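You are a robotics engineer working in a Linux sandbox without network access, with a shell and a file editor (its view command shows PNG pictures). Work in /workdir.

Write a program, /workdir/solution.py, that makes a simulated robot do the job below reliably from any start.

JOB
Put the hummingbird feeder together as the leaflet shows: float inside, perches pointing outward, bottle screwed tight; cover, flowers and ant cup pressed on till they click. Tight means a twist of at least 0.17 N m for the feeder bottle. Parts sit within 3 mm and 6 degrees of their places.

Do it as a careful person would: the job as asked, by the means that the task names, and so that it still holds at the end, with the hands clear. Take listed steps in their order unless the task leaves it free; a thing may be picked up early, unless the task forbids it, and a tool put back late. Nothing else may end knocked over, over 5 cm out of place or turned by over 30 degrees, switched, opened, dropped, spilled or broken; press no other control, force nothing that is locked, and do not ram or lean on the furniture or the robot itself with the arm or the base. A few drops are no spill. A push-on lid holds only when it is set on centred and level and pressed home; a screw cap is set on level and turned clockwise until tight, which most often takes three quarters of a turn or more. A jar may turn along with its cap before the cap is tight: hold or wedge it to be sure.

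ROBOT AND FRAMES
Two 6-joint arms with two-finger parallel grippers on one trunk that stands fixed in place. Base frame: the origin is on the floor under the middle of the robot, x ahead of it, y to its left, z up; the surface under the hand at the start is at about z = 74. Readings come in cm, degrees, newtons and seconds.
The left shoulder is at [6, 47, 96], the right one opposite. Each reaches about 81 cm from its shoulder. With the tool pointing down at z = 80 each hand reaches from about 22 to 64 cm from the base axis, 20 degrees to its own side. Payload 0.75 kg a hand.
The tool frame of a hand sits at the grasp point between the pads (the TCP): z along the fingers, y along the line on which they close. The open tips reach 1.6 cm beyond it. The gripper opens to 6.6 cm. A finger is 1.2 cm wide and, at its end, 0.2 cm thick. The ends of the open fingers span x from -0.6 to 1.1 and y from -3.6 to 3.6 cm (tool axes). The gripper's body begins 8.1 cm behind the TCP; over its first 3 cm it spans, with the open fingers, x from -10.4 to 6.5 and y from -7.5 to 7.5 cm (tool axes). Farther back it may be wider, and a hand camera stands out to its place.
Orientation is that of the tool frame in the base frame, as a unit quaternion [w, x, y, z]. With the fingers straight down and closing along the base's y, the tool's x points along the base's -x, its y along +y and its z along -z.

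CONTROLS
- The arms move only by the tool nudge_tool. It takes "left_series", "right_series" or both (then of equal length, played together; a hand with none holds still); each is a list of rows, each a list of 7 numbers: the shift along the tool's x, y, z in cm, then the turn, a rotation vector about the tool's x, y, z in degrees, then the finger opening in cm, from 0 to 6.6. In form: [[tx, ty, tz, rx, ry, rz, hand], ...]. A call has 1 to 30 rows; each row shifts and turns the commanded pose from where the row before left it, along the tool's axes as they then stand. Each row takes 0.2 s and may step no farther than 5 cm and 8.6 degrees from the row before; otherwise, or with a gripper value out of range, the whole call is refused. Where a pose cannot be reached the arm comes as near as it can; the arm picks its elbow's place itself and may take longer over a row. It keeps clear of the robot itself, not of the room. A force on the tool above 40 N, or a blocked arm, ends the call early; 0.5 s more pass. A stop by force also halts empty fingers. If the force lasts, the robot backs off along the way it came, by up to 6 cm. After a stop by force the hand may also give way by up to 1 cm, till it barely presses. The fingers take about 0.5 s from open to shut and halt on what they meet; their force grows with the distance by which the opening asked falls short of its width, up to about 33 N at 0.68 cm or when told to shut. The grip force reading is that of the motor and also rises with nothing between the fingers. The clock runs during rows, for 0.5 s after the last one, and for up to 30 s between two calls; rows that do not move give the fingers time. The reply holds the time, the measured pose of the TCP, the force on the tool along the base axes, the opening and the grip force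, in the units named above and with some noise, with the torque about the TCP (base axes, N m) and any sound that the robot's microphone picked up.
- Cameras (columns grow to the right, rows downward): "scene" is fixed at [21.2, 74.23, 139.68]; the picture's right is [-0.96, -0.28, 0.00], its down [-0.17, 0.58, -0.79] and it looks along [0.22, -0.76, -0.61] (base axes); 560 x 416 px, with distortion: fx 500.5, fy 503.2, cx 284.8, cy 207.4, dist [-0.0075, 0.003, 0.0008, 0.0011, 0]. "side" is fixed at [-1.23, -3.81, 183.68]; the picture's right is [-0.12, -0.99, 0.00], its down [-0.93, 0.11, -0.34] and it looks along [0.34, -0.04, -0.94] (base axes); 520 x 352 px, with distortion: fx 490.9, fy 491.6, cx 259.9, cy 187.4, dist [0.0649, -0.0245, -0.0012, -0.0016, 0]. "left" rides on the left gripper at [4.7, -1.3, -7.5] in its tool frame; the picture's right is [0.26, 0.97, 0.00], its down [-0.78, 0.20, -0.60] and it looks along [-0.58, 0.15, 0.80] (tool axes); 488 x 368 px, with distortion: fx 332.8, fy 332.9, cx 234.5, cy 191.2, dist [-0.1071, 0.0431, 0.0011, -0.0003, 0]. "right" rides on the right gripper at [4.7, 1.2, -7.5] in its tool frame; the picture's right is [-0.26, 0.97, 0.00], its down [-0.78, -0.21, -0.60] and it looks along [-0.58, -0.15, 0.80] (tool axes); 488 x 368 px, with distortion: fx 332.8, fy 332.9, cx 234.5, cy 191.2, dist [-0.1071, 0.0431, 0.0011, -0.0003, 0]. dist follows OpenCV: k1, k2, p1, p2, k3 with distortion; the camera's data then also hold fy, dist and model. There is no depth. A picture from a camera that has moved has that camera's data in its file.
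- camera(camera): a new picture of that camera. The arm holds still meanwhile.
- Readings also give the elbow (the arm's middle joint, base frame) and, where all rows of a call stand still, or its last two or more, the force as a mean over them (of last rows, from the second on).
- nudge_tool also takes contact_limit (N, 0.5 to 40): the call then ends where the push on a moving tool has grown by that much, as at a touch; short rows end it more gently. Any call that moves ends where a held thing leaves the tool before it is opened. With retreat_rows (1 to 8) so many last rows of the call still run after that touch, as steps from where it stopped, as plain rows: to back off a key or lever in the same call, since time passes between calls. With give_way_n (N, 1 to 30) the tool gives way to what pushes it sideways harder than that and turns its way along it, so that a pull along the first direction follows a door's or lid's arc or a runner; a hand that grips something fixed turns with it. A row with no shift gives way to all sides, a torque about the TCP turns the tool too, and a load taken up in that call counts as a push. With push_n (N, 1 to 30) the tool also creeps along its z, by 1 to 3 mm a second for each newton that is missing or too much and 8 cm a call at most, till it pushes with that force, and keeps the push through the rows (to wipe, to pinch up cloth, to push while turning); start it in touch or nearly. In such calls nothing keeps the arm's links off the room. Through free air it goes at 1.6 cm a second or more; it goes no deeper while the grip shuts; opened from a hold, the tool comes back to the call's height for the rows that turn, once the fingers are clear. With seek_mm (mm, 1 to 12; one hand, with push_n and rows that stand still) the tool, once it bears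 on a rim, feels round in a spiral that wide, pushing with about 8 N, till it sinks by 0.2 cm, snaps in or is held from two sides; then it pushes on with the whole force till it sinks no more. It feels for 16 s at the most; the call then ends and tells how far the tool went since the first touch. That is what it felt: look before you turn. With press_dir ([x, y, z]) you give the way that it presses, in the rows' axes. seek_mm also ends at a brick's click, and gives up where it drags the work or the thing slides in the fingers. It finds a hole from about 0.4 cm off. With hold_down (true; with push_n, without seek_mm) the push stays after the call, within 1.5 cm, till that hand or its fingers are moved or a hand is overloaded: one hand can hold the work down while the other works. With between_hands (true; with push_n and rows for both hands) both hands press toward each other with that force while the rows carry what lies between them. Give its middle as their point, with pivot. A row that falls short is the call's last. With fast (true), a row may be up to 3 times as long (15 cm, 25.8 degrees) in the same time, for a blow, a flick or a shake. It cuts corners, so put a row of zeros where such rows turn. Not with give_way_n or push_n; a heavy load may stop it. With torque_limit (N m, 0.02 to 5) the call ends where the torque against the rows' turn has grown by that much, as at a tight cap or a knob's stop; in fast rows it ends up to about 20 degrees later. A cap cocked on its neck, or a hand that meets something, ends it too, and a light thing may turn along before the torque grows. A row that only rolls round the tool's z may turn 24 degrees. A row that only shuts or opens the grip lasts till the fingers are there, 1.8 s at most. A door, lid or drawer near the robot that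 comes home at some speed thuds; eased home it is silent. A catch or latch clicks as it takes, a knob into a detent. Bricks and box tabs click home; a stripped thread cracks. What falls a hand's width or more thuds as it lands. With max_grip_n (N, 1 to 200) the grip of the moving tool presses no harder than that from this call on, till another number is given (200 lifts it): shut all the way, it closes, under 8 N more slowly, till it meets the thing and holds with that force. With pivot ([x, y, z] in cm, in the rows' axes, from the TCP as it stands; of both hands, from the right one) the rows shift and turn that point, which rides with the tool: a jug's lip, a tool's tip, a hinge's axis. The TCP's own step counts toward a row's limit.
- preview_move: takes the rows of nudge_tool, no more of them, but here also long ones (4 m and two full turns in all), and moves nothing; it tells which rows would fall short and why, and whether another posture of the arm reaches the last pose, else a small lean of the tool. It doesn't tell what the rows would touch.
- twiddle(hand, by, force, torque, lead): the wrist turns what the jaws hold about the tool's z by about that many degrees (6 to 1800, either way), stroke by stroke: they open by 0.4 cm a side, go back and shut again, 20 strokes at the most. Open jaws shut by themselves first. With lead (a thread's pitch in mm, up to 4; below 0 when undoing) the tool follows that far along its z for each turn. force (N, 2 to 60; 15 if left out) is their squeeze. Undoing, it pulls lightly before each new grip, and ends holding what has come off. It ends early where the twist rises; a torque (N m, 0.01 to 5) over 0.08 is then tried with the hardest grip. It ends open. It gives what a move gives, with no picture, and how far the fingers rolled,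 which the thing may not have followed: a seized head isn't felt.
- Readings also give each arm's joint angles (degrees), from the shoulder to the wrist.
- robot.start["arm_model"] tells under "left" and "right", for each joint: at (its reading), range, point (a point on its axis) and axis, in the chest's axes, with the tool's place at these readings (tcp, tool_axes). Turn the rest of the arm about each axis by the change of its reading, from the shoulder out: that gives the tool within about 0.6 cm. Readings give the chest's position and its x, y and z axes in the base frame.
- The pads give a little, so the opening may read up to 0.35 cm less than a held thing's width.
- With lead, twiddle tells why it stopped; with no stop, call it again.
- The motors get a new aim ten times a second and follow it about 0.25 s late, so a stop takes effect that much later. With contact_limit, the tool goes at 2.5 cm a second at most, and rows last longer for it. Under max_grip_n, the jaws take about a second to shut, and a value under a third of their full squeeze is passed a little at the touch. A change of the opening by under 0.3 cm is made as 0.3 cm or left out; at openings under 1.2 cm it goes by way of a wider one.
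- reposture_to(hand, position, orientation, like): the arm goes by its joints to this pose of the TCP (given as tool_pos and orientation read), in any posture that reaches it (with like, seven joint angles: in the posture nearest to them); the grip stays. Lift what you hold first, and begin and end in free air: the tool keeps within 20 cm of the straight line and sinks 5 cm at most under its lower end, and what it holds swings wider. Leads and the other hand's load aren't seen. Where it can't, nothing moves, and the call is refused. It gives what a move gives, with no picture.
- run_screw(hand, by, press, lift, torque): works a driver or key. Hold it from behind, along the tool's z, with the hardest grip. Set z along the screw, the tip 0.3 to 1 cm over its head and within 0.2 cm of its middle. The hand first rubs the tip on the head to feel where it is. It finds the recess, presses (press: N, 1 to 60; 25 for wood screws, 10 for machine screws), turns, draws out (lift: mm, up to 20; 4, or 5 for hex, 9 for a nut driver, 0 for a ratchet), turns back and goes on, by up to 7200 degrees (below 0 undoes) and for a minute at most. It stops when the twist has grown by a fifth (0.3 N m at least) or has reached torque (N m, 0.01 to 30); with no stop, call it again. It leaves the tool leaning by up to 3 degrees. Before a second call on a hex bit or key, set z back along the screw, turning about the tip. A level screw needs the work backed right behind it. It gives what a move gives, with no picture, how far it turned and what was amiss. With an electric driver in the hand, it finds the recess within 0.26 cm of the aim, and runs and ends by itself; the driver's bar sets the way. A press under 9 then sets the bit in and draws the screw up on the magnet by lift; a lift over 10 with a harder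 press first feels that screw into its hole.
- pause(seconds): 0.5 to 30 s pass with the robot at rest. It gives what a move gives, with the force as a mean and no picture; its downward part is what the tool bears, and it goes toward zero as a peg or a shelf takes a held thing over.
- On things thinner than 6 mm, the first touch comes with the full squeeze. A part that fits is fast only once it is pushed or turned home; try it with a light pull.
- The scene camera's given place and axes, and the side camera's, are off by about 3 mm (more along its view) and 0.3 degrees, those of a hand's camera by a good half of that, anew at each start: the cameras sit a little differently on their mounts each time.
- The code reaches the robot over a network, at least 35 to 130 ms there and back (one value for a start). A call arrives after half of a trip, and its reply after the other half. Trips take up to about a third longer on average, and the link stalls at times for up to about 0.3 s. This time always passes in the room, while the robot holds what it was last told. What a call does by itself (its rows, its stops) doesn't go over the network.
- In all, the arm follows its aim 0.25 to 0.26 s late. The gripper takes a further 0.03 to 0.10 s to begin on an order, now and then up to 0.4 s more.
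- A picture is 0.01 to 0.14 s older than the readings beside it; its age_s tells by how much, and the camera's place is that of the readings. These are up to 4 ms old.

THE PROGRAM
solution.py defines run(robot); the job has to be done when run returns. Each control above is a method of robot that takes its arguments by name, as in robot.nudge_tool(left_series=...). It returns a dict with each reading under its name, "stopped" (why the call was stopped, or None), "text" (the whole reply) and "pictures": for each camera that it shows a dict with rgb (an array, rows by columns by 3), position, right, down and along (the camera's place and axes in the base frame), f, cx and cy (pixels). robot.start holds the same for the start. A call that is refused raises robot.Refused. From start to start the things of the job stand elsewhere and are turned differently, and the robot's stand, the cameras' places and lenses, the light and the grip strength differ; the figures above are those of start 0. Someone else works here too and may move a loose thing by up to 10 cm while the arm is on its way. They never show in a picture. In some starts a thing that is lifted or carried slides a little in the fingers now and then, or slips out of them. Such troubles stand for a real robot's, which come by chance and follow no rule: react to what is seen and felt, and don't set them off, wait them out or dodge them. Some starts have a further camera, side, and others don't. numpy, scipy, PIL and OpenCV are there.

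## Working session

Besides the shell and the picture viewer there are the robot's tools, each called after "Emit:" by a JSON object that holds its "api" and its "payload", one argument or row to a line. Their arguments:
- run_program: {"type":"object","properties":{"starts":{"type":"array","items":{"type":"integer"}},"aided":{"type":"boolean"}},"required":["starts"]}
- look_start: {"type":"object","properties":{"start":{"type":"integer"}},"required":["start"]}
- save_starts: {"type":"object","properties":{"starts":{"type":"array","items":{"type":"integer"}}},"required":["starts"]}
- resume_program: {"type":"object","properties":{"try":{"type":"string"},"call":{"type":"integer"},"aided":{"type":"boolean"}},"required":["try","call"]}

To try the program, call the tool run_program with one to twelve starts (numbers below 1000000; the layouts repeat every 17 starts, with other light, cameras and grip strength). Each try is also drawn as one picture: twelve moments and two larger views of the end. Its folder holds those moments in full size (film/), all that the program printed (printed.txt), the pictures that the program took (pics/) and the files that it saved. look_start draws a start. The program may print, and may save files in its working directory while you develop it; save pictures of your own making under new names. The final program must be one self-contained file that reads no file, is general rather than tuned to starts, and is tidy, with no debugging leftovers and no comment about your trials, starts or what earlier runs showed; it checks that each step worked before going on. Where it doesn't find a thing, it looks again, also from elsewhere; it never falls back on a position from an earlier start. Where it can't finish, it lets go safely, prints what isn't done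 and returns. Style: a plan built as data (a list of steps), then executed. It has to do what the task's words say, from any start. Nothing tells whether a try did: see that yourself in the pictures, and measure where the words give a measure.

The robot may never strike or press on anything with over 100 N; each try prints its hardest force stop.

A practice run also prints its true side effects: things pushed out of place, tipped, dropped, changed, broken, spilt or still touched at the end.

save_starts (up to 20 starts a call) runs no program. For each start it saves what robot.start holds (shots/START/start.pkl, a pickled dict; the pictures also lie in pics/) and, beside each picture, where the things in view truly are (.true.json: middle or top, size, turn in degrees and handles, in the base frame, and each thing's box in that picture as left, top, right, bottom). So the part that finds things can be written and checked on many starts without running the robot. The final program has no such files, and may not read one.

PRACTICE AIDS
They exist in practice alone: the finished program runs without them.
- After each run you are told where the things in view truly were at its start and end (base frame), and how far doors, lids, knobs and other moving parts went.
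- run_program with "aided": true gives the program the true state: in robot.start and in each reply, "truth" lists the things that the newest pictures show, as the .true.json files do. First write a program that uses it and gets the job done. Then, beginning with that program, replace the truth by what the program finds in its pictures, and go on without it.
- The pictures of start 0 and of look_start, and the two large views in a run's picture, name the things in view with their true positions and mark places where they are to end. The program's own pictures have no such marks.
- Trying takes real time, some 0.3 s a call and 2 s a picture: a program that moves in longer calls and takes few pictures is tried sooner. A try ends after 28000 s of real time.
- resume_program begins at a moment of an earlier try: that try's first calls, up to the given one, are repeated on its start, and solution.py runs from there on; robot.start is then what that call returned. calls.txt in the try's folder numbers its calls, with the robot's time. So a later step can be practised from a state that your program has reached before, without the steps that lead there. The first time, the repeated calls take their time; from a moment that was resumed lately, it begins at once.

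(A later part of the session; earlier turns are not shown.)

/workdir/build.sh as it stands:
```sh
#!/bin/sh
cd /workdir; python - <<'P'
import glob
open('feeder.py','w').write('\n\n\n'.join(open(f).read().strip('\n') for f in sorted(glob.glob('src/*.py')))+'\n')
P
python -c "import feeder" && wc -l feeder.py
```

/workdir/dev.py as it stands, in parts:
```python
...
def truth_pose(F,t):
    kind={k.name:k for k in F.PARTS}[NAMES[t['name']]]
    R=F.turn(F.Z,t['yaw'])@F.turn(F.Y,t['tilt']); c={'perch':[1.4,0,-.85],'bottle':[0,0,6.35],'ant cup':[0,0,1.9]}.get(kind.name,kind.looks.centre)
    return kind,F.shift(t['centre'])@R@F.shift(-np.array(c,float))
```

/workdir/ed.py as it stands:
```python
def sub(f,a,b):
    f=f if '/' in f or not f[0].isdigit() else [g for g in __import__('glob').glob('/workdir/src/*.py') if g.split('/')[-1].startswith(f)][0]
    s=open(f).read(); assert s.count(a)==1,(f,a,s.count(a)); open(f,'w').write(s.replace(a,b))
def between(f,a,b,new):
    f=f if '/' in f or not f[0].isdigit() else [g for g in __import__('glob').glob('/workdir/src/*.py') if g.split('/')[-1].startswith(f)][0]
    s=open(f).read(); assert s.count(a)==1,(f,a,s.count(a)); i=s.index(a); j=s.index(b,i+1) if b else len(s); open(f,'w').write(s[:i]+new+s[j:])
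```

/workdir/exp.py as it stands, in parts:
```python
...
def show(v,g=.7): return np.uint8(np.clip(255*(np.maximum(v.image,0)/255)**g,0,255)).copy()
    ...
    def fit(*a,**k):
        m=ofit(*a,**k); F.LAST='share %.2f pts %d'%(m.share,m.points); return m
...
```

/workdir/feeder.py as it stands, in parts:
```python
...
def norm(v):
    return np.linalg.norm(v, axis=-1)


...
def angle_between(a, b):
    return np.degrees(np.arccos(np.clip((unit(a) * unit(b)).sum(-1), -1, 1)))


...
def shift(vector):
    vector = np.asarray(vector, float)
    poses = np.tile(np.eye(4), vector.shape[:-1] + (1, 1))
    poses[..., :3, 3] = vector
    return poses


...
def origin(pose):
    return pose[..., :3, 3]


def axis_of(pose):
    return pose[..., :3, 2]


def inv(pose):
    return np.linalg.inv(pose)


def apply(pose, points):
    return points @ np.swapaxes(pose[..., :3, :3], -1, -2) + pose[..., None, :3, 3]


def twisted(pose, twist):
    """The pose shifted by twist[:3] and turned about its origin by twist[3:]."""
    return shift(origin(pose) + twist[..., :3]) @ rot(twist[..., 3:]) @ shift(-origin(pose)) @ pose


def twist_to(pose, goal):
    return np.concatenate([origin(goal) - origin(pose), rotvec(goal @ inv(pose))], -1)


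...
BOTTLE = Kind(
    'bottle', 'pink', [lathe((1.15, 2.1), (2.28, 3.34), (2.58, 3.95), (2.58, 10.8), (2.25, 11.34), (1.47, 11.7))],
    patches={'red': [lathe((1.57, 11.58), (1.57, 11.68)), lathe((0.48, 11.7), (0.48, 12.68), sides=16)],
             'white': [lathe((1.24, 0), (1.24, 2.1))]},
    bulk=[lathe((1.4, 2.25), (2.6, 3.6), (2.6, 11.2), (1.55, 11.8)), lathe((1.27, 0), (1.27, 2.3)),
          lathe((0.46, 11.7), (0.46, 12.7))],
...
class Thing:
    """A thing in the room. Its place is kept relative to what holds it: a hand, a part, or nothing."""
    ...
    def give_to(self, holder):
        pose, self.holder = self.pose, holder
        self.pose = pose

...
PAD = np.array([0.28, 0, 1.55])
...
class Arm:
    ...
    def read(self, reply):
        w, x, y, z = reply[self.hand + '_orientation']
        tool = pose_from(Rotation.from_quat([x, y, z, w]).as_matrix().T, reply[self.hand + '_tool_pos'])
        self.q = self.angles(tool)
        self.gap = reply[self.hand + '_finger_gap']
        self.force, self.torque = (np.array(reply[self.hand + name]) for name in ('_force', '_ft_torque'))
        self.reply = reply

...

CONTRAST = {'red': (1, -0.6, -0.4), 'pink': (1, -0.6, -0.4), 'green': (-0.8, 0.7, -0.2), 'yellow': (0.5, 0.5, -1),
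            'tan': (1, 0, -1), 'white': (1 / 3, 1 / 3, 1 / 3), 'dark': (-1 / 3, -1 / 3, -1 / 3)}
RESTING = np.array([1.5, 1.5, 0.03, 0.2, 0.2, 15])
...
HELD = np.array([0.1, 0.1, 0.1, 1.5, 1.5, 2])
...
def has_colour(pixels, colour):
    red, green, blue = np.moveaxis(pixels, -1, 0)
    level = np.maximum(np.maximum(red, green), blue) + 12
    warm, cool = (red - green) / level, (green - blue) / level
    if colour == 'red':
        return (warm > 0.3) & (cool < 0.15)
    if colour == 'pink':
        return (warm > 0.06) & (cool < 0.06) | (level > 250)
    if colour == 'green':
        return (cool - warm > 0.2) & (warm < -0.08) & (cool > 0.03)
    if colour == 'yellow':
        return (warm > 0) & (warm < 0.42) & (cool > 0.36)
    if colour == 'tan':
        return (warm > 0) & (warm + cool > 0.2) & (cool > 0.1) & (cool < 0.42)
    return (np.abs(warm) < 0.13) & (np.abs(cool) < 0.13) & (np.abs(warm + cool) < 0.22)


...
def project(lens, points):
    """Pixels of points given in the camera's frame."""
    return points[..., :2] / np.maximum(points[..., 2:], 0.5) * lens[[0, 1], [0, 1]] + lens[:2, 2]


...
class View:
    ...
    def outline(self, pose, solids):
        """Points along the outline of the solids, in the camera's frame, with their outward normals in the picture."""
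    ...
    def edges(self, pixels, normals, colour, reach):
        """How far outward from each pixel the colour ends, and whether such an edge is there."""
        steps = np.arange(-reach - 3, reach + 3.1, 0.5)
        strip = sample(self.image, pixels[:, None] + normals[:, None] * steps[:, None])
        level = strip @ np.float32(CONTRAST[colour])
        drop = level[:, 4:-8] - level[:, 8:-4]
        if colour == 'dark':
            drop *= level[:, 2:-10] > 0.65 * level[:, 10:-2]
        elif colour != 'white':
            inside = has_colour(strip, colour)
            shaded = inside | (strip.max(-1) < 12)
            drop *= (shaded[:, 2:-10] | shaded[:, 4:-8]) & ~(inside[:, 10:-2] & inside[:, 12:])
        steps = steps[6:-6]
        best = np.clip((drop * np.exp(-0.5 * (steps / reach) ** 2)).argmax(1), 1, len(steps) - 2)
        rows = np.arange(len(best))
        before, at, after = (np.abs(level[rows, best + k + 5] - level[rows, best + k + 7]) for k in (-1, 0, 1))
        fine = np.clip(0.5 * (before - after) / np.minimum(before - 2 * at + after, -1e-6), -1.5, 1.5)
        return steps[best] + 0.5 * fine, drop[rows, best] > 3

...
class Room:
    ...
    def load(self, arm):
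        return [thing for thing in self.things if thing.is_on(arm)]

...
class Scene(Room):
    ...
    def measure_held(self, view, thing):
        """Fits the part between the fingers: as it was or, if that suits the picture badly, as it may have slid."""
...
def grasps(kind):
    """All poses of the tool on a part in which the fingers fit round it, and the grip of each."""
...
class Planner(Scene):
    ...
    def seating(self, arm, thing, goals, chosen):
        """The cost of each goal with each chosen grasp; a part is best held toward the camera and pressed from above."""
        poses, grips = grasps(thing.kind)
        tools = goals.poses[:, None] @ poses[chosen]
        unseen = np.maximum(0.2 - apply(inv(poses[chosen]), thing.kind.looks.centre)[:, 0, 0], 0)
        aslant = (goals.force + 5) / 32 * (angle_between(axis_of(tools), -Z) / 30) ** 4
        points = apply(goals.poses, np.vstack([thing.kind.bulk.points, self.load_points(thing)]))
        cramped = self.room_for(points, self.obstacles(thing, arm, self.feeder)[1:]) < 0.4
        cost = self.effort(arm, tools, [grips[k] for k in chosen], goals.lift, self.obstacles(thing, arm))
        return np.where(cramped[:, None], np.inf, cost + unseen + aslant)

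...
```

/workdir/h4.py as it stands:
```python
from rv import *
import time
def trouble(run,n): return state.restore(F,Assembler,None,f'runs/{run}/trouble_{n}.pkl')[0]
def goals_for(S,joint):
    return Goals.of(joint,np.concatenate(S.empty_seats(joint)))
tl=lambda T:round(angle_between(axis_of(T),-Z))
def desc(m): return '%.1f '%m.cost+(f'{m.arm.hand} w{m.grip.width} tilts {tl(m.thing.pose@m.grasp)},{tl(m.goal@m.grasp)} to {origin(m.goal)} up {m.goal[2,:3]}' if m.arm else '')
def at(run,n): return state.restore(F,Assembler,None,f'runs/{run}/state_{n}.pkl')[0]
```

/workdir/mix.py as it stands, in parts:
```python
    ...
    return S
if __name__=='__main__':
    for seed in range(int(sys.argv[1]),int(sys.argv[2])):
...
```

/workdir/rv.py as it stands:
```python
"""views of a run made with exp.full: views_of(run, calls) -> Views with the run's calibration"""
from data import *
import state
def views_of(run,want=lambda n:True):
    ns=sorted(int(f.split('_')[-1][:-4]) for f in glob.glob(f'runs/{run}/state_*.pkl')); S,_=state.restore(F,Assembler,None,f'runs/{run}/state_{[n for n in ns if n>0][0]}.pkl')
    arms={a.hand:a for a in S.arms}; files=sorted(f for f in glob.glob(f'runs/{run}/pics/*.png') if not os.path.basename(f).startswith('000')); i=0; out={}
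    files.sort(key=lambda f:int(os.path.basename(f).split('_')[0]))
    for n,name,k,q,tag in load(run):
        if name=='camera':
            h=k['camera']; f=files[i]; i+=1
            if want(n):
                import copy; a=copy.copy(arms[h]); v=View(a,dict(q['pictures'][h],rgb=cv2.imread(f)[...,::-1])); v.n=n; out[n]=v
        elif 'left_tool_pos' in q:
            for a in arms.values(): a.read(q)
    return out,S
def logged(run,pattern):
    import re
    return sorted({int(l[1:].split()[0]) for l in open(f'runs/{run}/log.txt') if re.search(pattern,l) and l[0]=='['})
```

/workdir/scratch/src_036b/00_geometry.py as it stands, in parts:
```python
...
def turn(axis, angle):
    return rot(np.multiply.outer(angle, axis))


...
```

View /workdir/view/a.png

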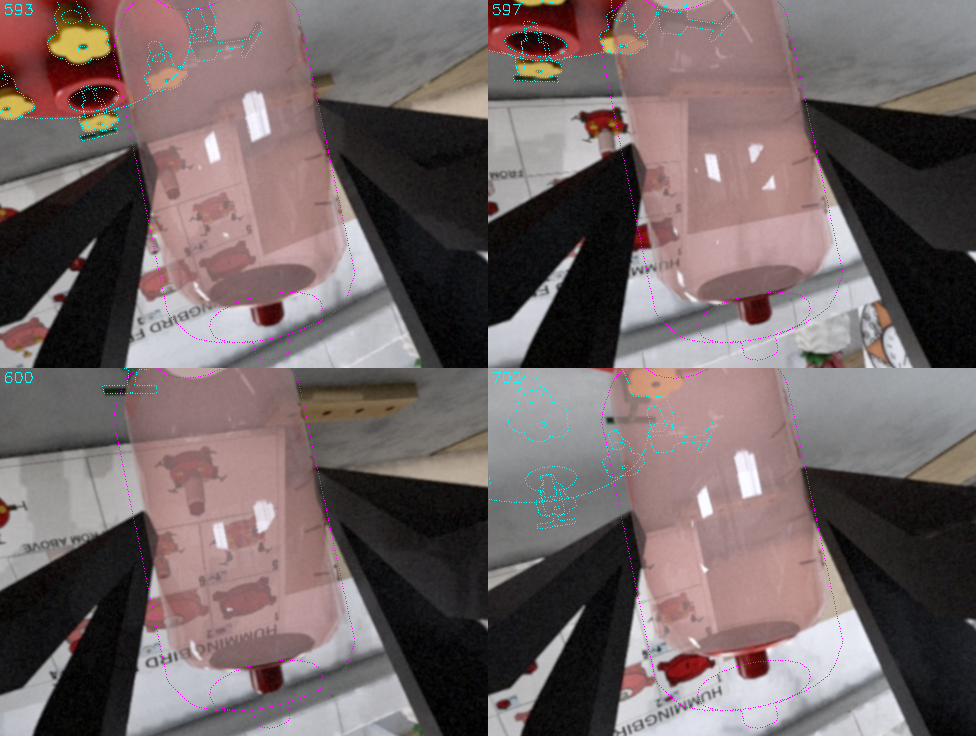

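```bash
cd /workdir; cat > j8.py <<'P'
"""data set of held-bottle pictures -> scratch/held_bottle.pkl"""
from h4 import *
import pickle,re
out=[]
for d in sorted(glob.glob('runs/03[3567]_start*')):
    run=d[5:]; ns=logged(run,'measure_held bottle')
    if not ns: continue
    V,S=views_of(run,lambda n:n in ns); calls={c[0]:c for c in load(run)}; grips=logged(run,r'grip (left|right) [45]\.'); last=None; pose=None
    for n in ns:
        if n not in V: continue
        v=V[n]; g=max([x for x in grips if x<n],default=0); tool=v.arm.pose
        if n-g<=2 and g!=last:
            t=[t for t in calls[n][3].get('truth') or [] if t['name']=='feeder bottle']
            if not t: pose=None; continue
            t=t[0]; best=None
            for yaw in (0,180):
                T=truth_pose(F,dict(t,yaw=t['yaw']+yaw))[1]; P=inv(tool)@T
                P=shift(-apply(P,np.array([0,0,8.5]))[0,1]*Y)@P
                m=fit([(v,v.blocked)],BOTTLE,tool@P,np.r_[.6,.2,.6,2,3,2],(24,14,9,5,3,2),tool[:3,:3],worth=50)
                if best is None or m.points>best.points: best=m
            pose=inv(tool)@best.pose; last=g
        if pose is not None:
            v.arm.robot=None; v.arm.reply=None; v.image=v.image.astype(np.float16); out.append((run,n,v,pose,n-g<=2))
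pickle.dump(out,open('scratch/held_bottle.pkl','wb')); print(len(out))
P
python j8.py; cat > j9.py <<'P'
from h4 import *
import pickle
from exp import show,overlay
D=pickle.load(open('scratch/held_bottle.pkl','rb'))
for d in D: d[2].image=d[2].image.astype(np.float32)
def picture(v,pose,label):
    im=show(v)
    for colour,solids in ((BOTTLE.colour,BOTTLE.solids),*BOTTLE.patches.items()):
        p,nm=v.outline(pose,solids)
        if not len(p): continue
        px=project(v.lens,p); off,found=v.edges(px,nm,colour,5)
        for a,b,o,f in zip(px,nm,off,found):
            if 0<=a[1]<367 and 0<=a[0]<487 and not v.blocked[int(a[1]),int(a[0])]:
                cv2.circle(im,tuple(np.int32(a+b*o*f)),1,(255,0,0) if not f else (0,255,0) if abs(o)<1.2 else (255,255,0),-1)
    cv2.putText(im,label,(4,16),0,.5,(0,255,255)); return im
if __name__=='__main__':
    R=[]
    for run,n,v,P,first in D:
        tool=v.arm.pose; m=fit([(v,v.blocked)],BOTTLE,tool@P,HELD,(8,5,3,2),tool[:3,:3],worth=25); R.append((m.share,run,n,v,m.pose))
    print(np.percentile([r[0] for r in R],[0,5,10,25,50,75]))
    R.sort(key=lambda r:r[0]); print([(round(r[0],2),r[1][:3]+r[1][9:],r[2]) for r in R[:24]])
    ims=[picture(r[3],r[4],'%s %d %.2f'%(r[1],r[2],r[0])) for r in [r for r in R if '148' not in r[1]][0:24:4]]
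    cv2.imwrite('view/a.png',np.vstack([np.hstack(ims[i:i+3]) for i in (0,3)])[...,::-1])
P
python j9.py
```

```text
188
[0.01 0.02 0.04 0.06 0.09 0.48]
[(0.01, '03333', 529), (0.01, '035127', 688), (0.01, '03347', 672), (0.01, '035118', 533), (0.02, '03333', 514), (0.02, '037143', 676), (0.02, '037143', 672), (0.02, '035117', 718), (0.02, '035118', 518), (0.02, '037149', 493), (0.03, '03347', 678), (0.03, '037143', 684), (0.03, '03333', 531), (0.03, '037148', 723), (0.03, '036124', 665), (0.03, '036124', 668), (0.04, '03347', 674), (0.04, '035118', 515), (0.04, '03333', 542), (0.04, '036124', 672), (0.04, '03347', 657), (0.04, '035118', 538), (0.04, '037147', 847), (0.04, '037149', 491)]
```

View /workdir/view/a.png

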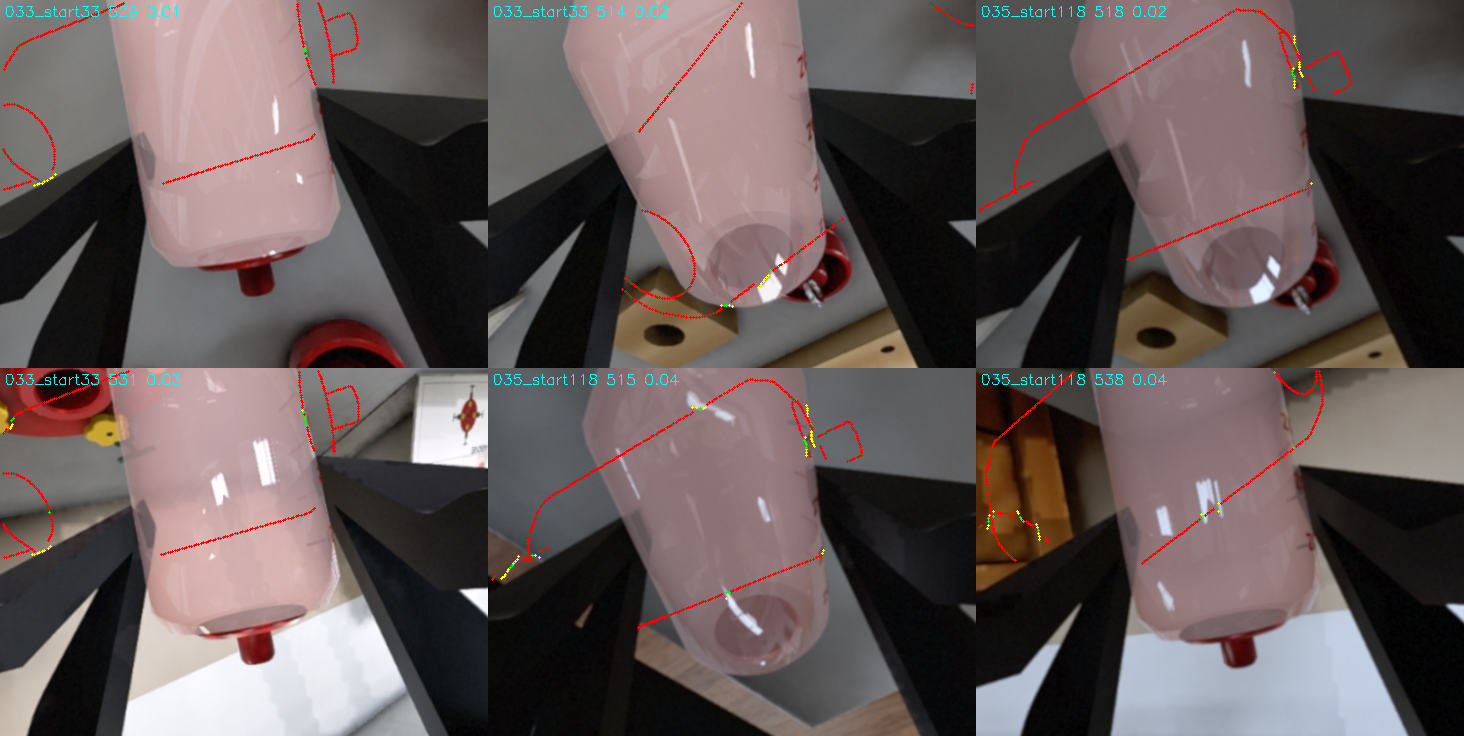

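```bash
cd /workdir && python - <<'P'
s=open('j8.py').read()
a=s.index("            for yaw in (0,180):"); b=s.index("                m=fit(")
s=s[:a]+"""            G=inv(grasps(BOTTLE)[0]); W=tool@G; c=norm(apply(W,np.array([0,0,6.35]))[:,0]-t['centre'])+abs(angle_between(axis_of(W),Z)-t['tilt'])/8
            _,u=np.unique(np.round(G[:,:3,2:].reshape(-1,6)+.0013,1),axis=0,return_index=True)
            for P in G[u[np.argsort(c[u])[:4]]]:
"""+s[b:]
s=s.replace("np.r_[.6,.2,.6,2,3,2],(24,14,9,5,3,2)","np.r_[.4,.1,.4,2,3,2],(14,9,5,3,2)")
open('j8.py','w').write(s)
P
python j8.py; python j9.py
```

```text
188
[0.04 0.1  0.12 0.16 0.21 0.29]
[(0.04, '036136', 568), (0.07, '036122', 579), (0.07, '036132', 533), (0.08, '037148', 745), (0.09, '037148', 747), (0.09, '035122', 597), (0.09, '037143', 689), (0.09, '037143', 672), (0.1, '036133', 587), (0.1, '035123', 614), (0.11, '037145', 528), (0.11, '03354', 544), (0.11, '036140', 572), (0.11, '037143', 684), (0.12, '036132', 541), (0.12, '03343', 503), (0.12, '035126', 542), (0.12, '03338', 517), (0.12, '036132', 548), (0.12, '035120', 493), (0.12, '037141', 529), (0.13, '037141', 555), (0.13, '035126', 546), (0.13, '036139', 512)]
```

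View /workdir/view/a.png

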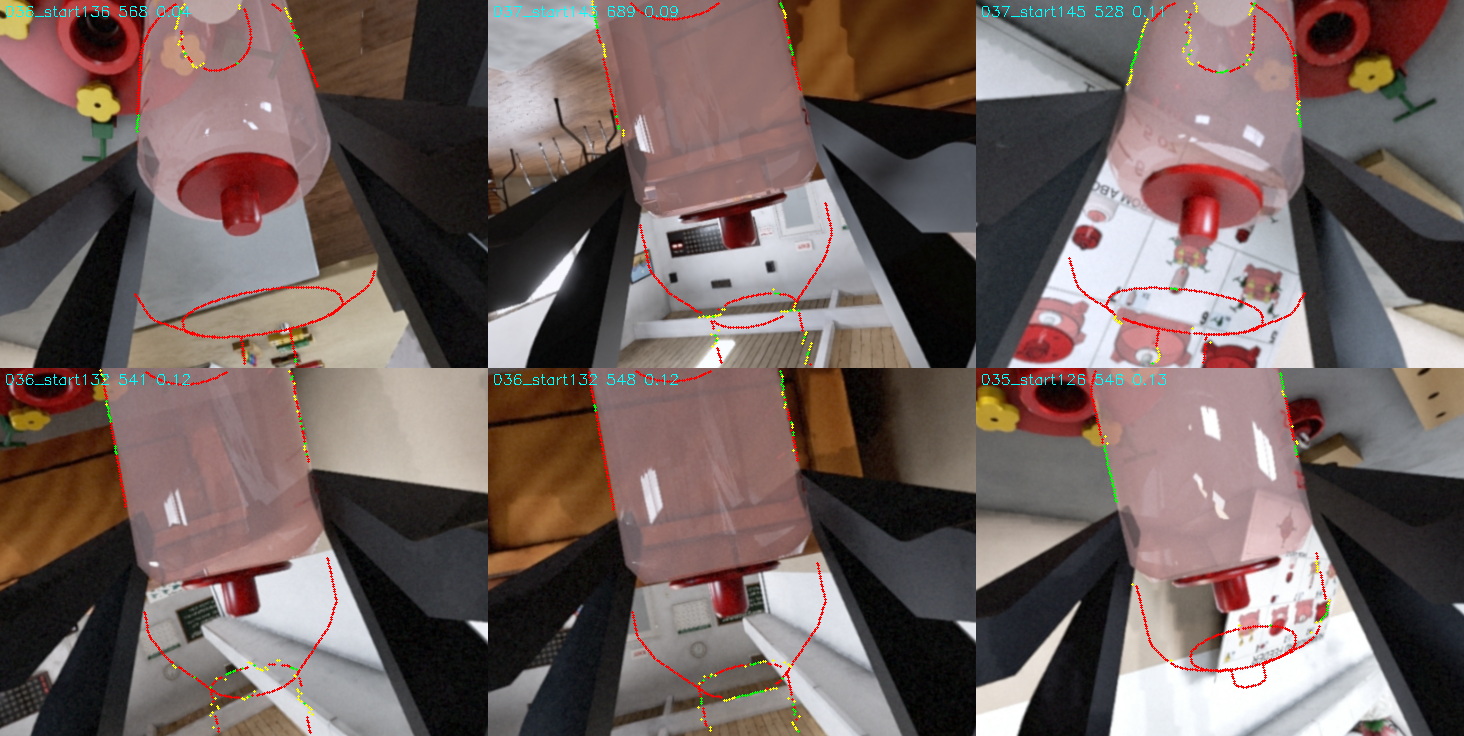

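```bash
cd /workdir && cat > j10.py <<'P'
from h4 import *
run='036_start132'; V,S=views_of(run,lambda n:n==509); v=V[509]; tool=v.arm.pose
t=[t for t in {c[0]:c for c in load(run)}[509][3]['truth'] if t['name']=='feeder bottle'][0]; print(t['centre'],t['tilt'],origin(tool))
S=trouble(run,511); P=S.move.thing.place; print(P[:3,2:].T, apply(tool@P,np.array([0,0,6.35])))
G=inv(grasps(BOTTLE)[0]); W=tool@G; c=norm(apply(W,np.array([0,0,6.35]))[:,0]-t['centre'])+abs(angle_between(axis_of(W),Z)-t['tilt'])/8
for i in np.argsort(c)[:30:4]: print(c[i].round(2),G[i][:3,2:].T.ravel())
P
python j10.py
```

```text
[30.6, -1.5, 78.9] 90 [31.6  -3.8  79.55]
[[-0.8   0.02 -0.6 ]
 [ 7.03 -0.12  5.9 ]] [[30.18 -1.37 79.08]]
7.02 [ 0.79  0.    0.61 -5.27 -0.   -3.61]
7.02 [ 0.79  0.    0.61 -5.27 -0.   -3.61]
7.02 [ 0.79  0.    0.61 -5.27 -0.   -3.61]
7.02 [ 0.79  0.    0.61 -5.27 -0.   -3.61]
7.02 [ 0.79 -0.    0.61 -5.27 -0.   -3.61]
7.02 [ 0.79 -0.    0.61 -5.27  0.   -3.61]
7.32 [ 0.71  0.    0.71 -4.67 -0.   -4.3 ]
7.32 [ 0.71  0.    0.71 -4.67  0.   -4.3 ]
```

```bash
cd /workdir && python -c "
from h4 import *
print(norm, F.norm)"; sed -i 's/c=norm(apply(W,np.array(\[0,0,6.35\]))\[:,0\]-t\[.centre.\])/c=np.linalg.norm(origin(W)+6.35*axis_of(W)-t["centre"],axis=1)/' j8.py; python j8.py; python j9.py
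```

```text
<function norm at 0x7fa74e5de980> <function norm at 0x7fa74e5de980>
188
[0.13 0.3  0.36 0.45 0.55 0.64]
[(0.13, '037148', 702), (0.13, '037148', 600), (0.14, '037143', 672), (0.17, '037148', 593), (0.17, '037148', 597), (0.2, '037148', 723), (0.22, '036132', 511), (0.24, '037143', 676), (0.26, '036132', 537), (0.29, '037143', 684), (0.31, '037141', 552), (0.32, '035120', 497), (0.33, '035120', 501), (0.34, '035120', 489), (0.35, '037147', 847), (0.35, '036132', 545), (0.36, '035120', 504), (0.36, '036132', 548), (0.36, '035118', 518), (0.37, '037141', 555), (0.37, '037152', 529), (0.37, '03347', 678), (0.38, '03332', 522), (0.38, '036132', 533)]
```

```bash
cd /workdir && grep -n -A6 "^def apply\|^def norm" src/00_geometry.py; python -c "
from h4 import *
print(apply is F.apply)
W=shift(np.arange(6.).reshape(2,3))@turn(Y,30); p=np.array([0,0,6.35]); print(apply(W,p).shape, apply(W,p), origin(W)+6.35*axis_of(W))"; grep -n "apply(.*\(centre\|tip\|bottom\|spot\))" src/*.py | cut -c1-170
```

```text
25:def norm(v):
26-    return np.linalg.norm(v, axis=-1)
27-
28-
29-def unit(v):
30-    return v / (norm(v)[..., None] + 1e-12)
31-
--
80:def apply(pose, points):
81-    return points @ np.swapaxes(pose[..., :3, :3], -1, -2) + pose[..., None, :3, 3]
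82-
83-
84-def twisted(pose, twist):
85-    """The pose shifted by twist[:3] and turned about its origin by twist[3:]."""
86-    return shift(origin(pose) + twist[..., :3]) @ rot(twist[..., 3:]) @ shift(-origin(pose)) @ pose
True
(2, 2, 3) [[[ 3.17  1.    7.5 ]
  [ 3.17  1.    7.5 ]]

 [[ 6.17  4.   10.5 ]
  [ 6.17  4.   10.5 ]]] [[ 3.17  1.    7.5 ]
 [ 6.17  4.   10.5 ]]
src/10_parts.py:120:                grips=[Grip(apply(seat, np.array(grip.centre))[0], grip.axes, grip.width, grip.depth) for grip in COVER.grips])
src/10_parts.py:172:        return apply(self.pose, self.kind.looks.centre)[0]
src/20_arm.py:190:            tip = apply(self.tool(posture), self.tip)[0]
src/20_arm.py:191:            slopes, miss = self.error_effects(posture, tip)[np.ix_(axes, joints)], (apply(goal, self.tip)[0] - tip)[axes]
src/20_arm.py:199:        return apply(goal, self.tip)[0] - apply(self.pose, self.tip)[0]
src/20_arm.py:218:        slopes = self.error_effects(self.q, apply(self.pose, self.tip)[0])[:, :6]
src/20_arm.py:237:            lever = (origin(self.pose) - apply(self.pose, self.tip)[0]) / 100
src/35_recognition.py:61:    centres = apply(turns, kind.looks.centre)[:, 0]
src/35_recognition.py:129:    toward = origin(sights[-1][0].camera) - apply(pose, kind.looks.centre)[0]
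src/60_scene.py:41:        behind = apply(inv(self.leaflet.pose), spot)[0]
src/70_planner.py:100:        unseen = np.maximum(0.2 - apply(inv(poses[chosen]), thing.kind.looks.centre)[:, 0, 0], 0)
src/80_skills.py:124:        marks = np.vstack([apply(seat, lathe((1.2, depth), sides=12) + bottom), FEEDER_MARKS])
src/80_skills.py:135:        arm.tip = apply(thing.place, bottom)[0]
```

View /workdir/view/a.png

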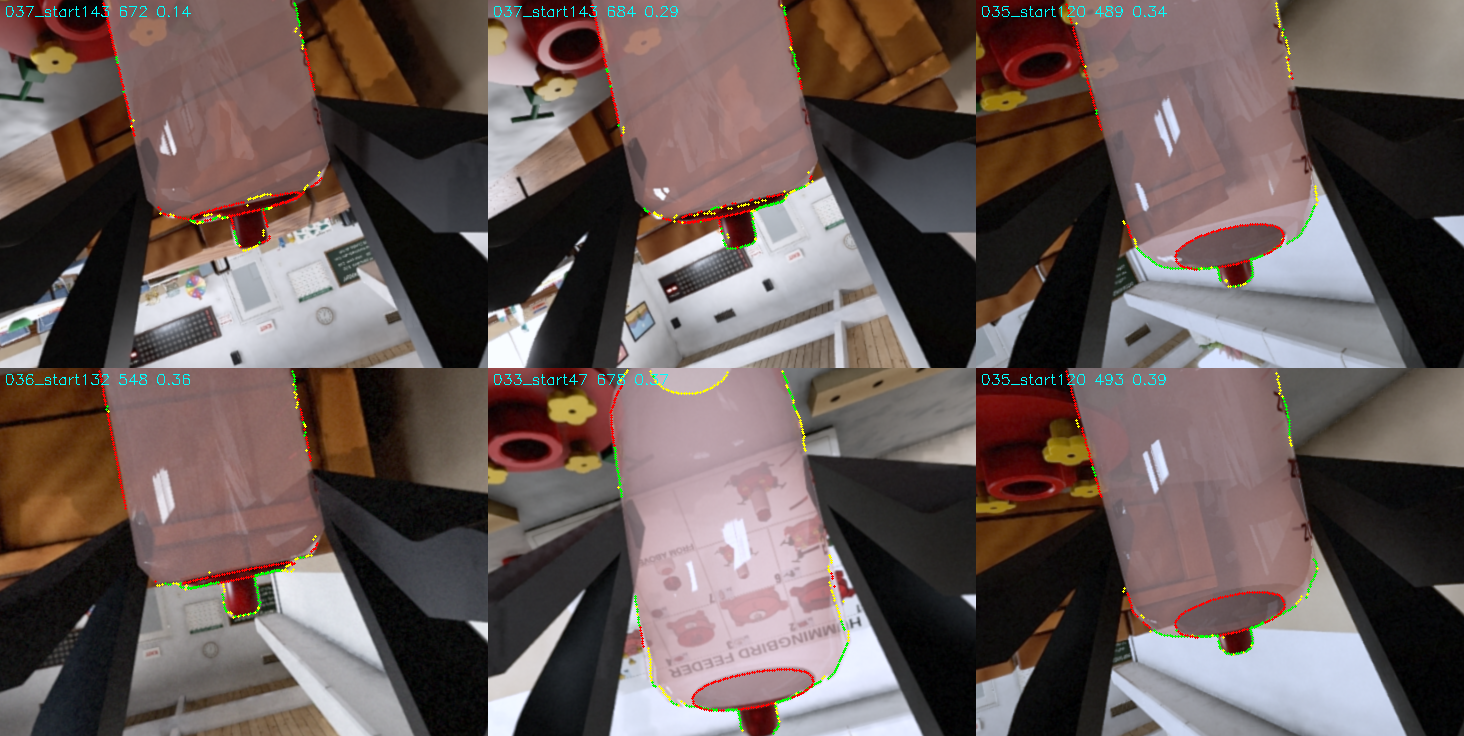

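```bash
cd /workdir && cat > j11.py <<'P'
from j9 import *
class Sc(Scene):
    def __init__(s): s.things=[]; s.feeder=None
rng=np.random.default_rng(1); S=Sc(); sh=[]; res=[]
for run,n,v,P,first in D[::int(sys.argv[1])]:
    if '148' in run and n>590: continue
    tool=v.arm.pose; m=fit([(v,v.blocked)],BOTTLE,tool@P,HELD,(8,5,3,2),tool[:3,:3],worth=25); sh.append(m.share); ref=m.pose
    for k in range(2):
        tw=np.r_[rng.uniform(-1.1,1.1),0,rng.uniform(-1.1,1.1),0,rng.uniform(-8,8),0]*k
        th=Thing(BOTTLE,tool@twisted(shift(PAD),tw)@shift(-PAD)@inv(tool)@ref); th.give_to(v.arm); S.things=[th]
        r=S.measure_held(v,th); e=origin(th.pose)-origin(ref); along=e@axis_of(ref)
        res.append((k,norm(e-along*axis_of(ref)),abs(along),r.share))
res=np.array(res); print('share at the true pose',np.percentile(sh,[0,5,10,25,50,75]))
for k in (0,1):
    r=res[res[:,0]==k]; bad=(r[:,1]>.35)|(r[:,2]>.35)
    print('slid' if k else 'still',len(r),'neck aside',np.percentile(r[:,1],[50,90]),'along',np.percentile(r[:,2],[50,90]),'bad',bad.sum(),'their shares',np.sort(r[bad,3])[::-1][:14])
for run,n,v,P,first in D:
    if '148' in run and 590<n<703:
        th=Thing(BOTTLE,v.arm.pose@P); th.give_to(v.arm); S.things=[th]; r=S.measure_held(v,th); print(n,'%.2f'%r.share,twist_to(P,th.place))
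P
python j11.py 2; python - <<'P'
from ed import *
sub('00','''    return points @ np.swapaxes(''','''    return np.atleast_2d(points) @ np.swapaxes(''')
sub('70','''        unseen = np.maximum(0.2 - apply(inv(poses[chosen]), thing.kind.looks.centre)[:, 0, 0], 0)''','''        unseen = np.maximum(0.2 - origin(inv(poses[chosen]))[:, 0], 0)''')
sub('70','''a part is best held toward the camera and pressed from above."""''','''a part is best pointed toward the camera and pressed from above."""''')
sub('30','''CONTRAST = {'red': (1, -0.6, -0.4), 'pink': (1, -0.6, -0.4), 'green': (-0.8, 0.7, -0.2), 'yellow': (0.5, 0.5, -1),
            'tan': (1, 0, -1), 'white': (1 / 3, 1 / 3, 1 / 3), 'dark': (-1 / 3, -1 / 3, -1 / 3)}''','''CONTRASTS = {'red': [(1, -0.6, -0.4)], 'pink': [(1, -0.6, -0.4), (0, 0, 0.4)], 'green': [(-0.8, 0.7, -0.2)],
             'yellow': [(0.5, 0.5, -1)], 'tan': [(1, 0, -1)], 'white': [(1 / 3,) * 3], 'dark': [(-1 / 3,) * 3]}''')
sub('30','''        return (warm > 0.06) & (cool < 0.06) | (level > 250)''','''        return (warm > 0.06) & (warm < 0.5) & (cool < 0.06) | (level > 250)''')
sub('30','''        level = strip @ np.float32(CONTRAST[colour])
        drop = level[:, 4:-8] - level[:, 8:-4]
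        if colour == 'dark':
            drop *= level[:, 2:-10] > 0.65 * level[:, 10:-2]''','''        level = strip @ np.float32(CONTRASTS[colour]).T
        drop = (level[:, 4:-8] - level[:, 8:-4]).max(-1)
        if colour == 'dark':
            drop *= level[:, 2:-10, 0] > 0.65 * level[:, 10:-2, 0]''')
sub('30','''(np.abs(level[rows, best + k + 5] - level[rows, best + k + 7]) for k in (-1, 0, 1))''','''(norm(level[rows, best + k + 5] - level[rows, best + k + 7]) for k in (-1, 0, 1))''')
P
./build.sh; python j11.py 2
```

```text
share at the true pose [0.24 0.37 0.39 0.46 0.56 0.64]
still 90 neck aside [0.01 0.04] along [0.   0.01] bad 1 their shares [0.71]
slid 90 neck aside [0.27 1.33] along [0.07 0.95] bad 52 their shares [0.7  0.64 0.61 0.58 0.44 0.43 0.41 0.38 0.36 0.29 0.28 0.28 0.27 0.27]
593 0.17 [ 0.  0. -0.  0. -0.  0.]
597 0.17 [-0. -0.  0.  0.  0. -0.]
600 0.13 [ 0.  0.  0.  0. -0.  0.]
702 0.13 [-0. -0.  0. -0. -0.  0.]
2147 feeder.py
share at the true pose [0.38 0.47 0.5  0.54 0.62 0.71]
still 90 neck aside [0.01 0.03] along [0.   0.01] bad 1 their shares [0.72]
slid 90 neck aside [0.15 1.24] along [0.03 0.98] bad 39 their shares [0.71 0.69 0.66 0.63 0.62 0.48 0.4  0.35 0.32 0.31 0.31 0.3  0.29 0.28]
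593 0.24 [ 0.  0. -0.  0. -0.  0.]
597 0.15 [-0. -0.  0.  0.  0. -0.]
600 0.17 [ 0.  0.  0.  0. -0.  0.]
702 0.68 [ 0.22  0.01  1.41  0.07 -2.    0.17]
```

```bash
cd /workdir && ls && wc -l src/*.py
```

```text
__pycache__
a.txt
b.txt
build.sh
c1.py
cal1.py
cal2.py
cal_004_start13.pkl
cl.py
cov.py
data.py
dev.py
dry.py
e1.py
e2.py
e3.py
e4.py
ed.py
ex.py
exp.py
fake.py
feeder.py
fr1.py
fr2.py
fr3.py
g1.py
g2.py
g3.py
geo.py
h1.py
h2.py
h3.py
h4.py
j1.py
j10.py
j11.py
j2.py
j3.py
j4.py
j5.py
j6.py
j7.py
j8.py
j9.py
k1.py
k2.py
k3.py
k4.py
k5.py
k6.py
lg.sh
lib.py
mix.py
mont.py
o1.py
o2.py
o3.py
o4.py
o5.py
o6.py
o7.py
o8.py
olddry.py
ov.py
p1.py
pics
plot.py
q1.py
q2.py
q3.py
q4.py
rp.py
runs
rv.py
scratch
sets.pkl
sh1.py
sh2.py
shots
solution.py
src
st2.py
start0
state.py
stats.py
t1.py
tools_up.py
variant.json
view
vis.py
xl.sh
   145 src/00_geometry.py
   190 src/10_parts.py
   244 src/20_arm.py
   203 src/30_vision.py
   211 src/35_recognition.py
    50 src/40_calibration.py
   132 src/50_room.py
   231 src/60_scene.py
   298 src/70_planner.py
   183 src/80_skills.py
   240 src/90_assembly.py
  2127 total
```

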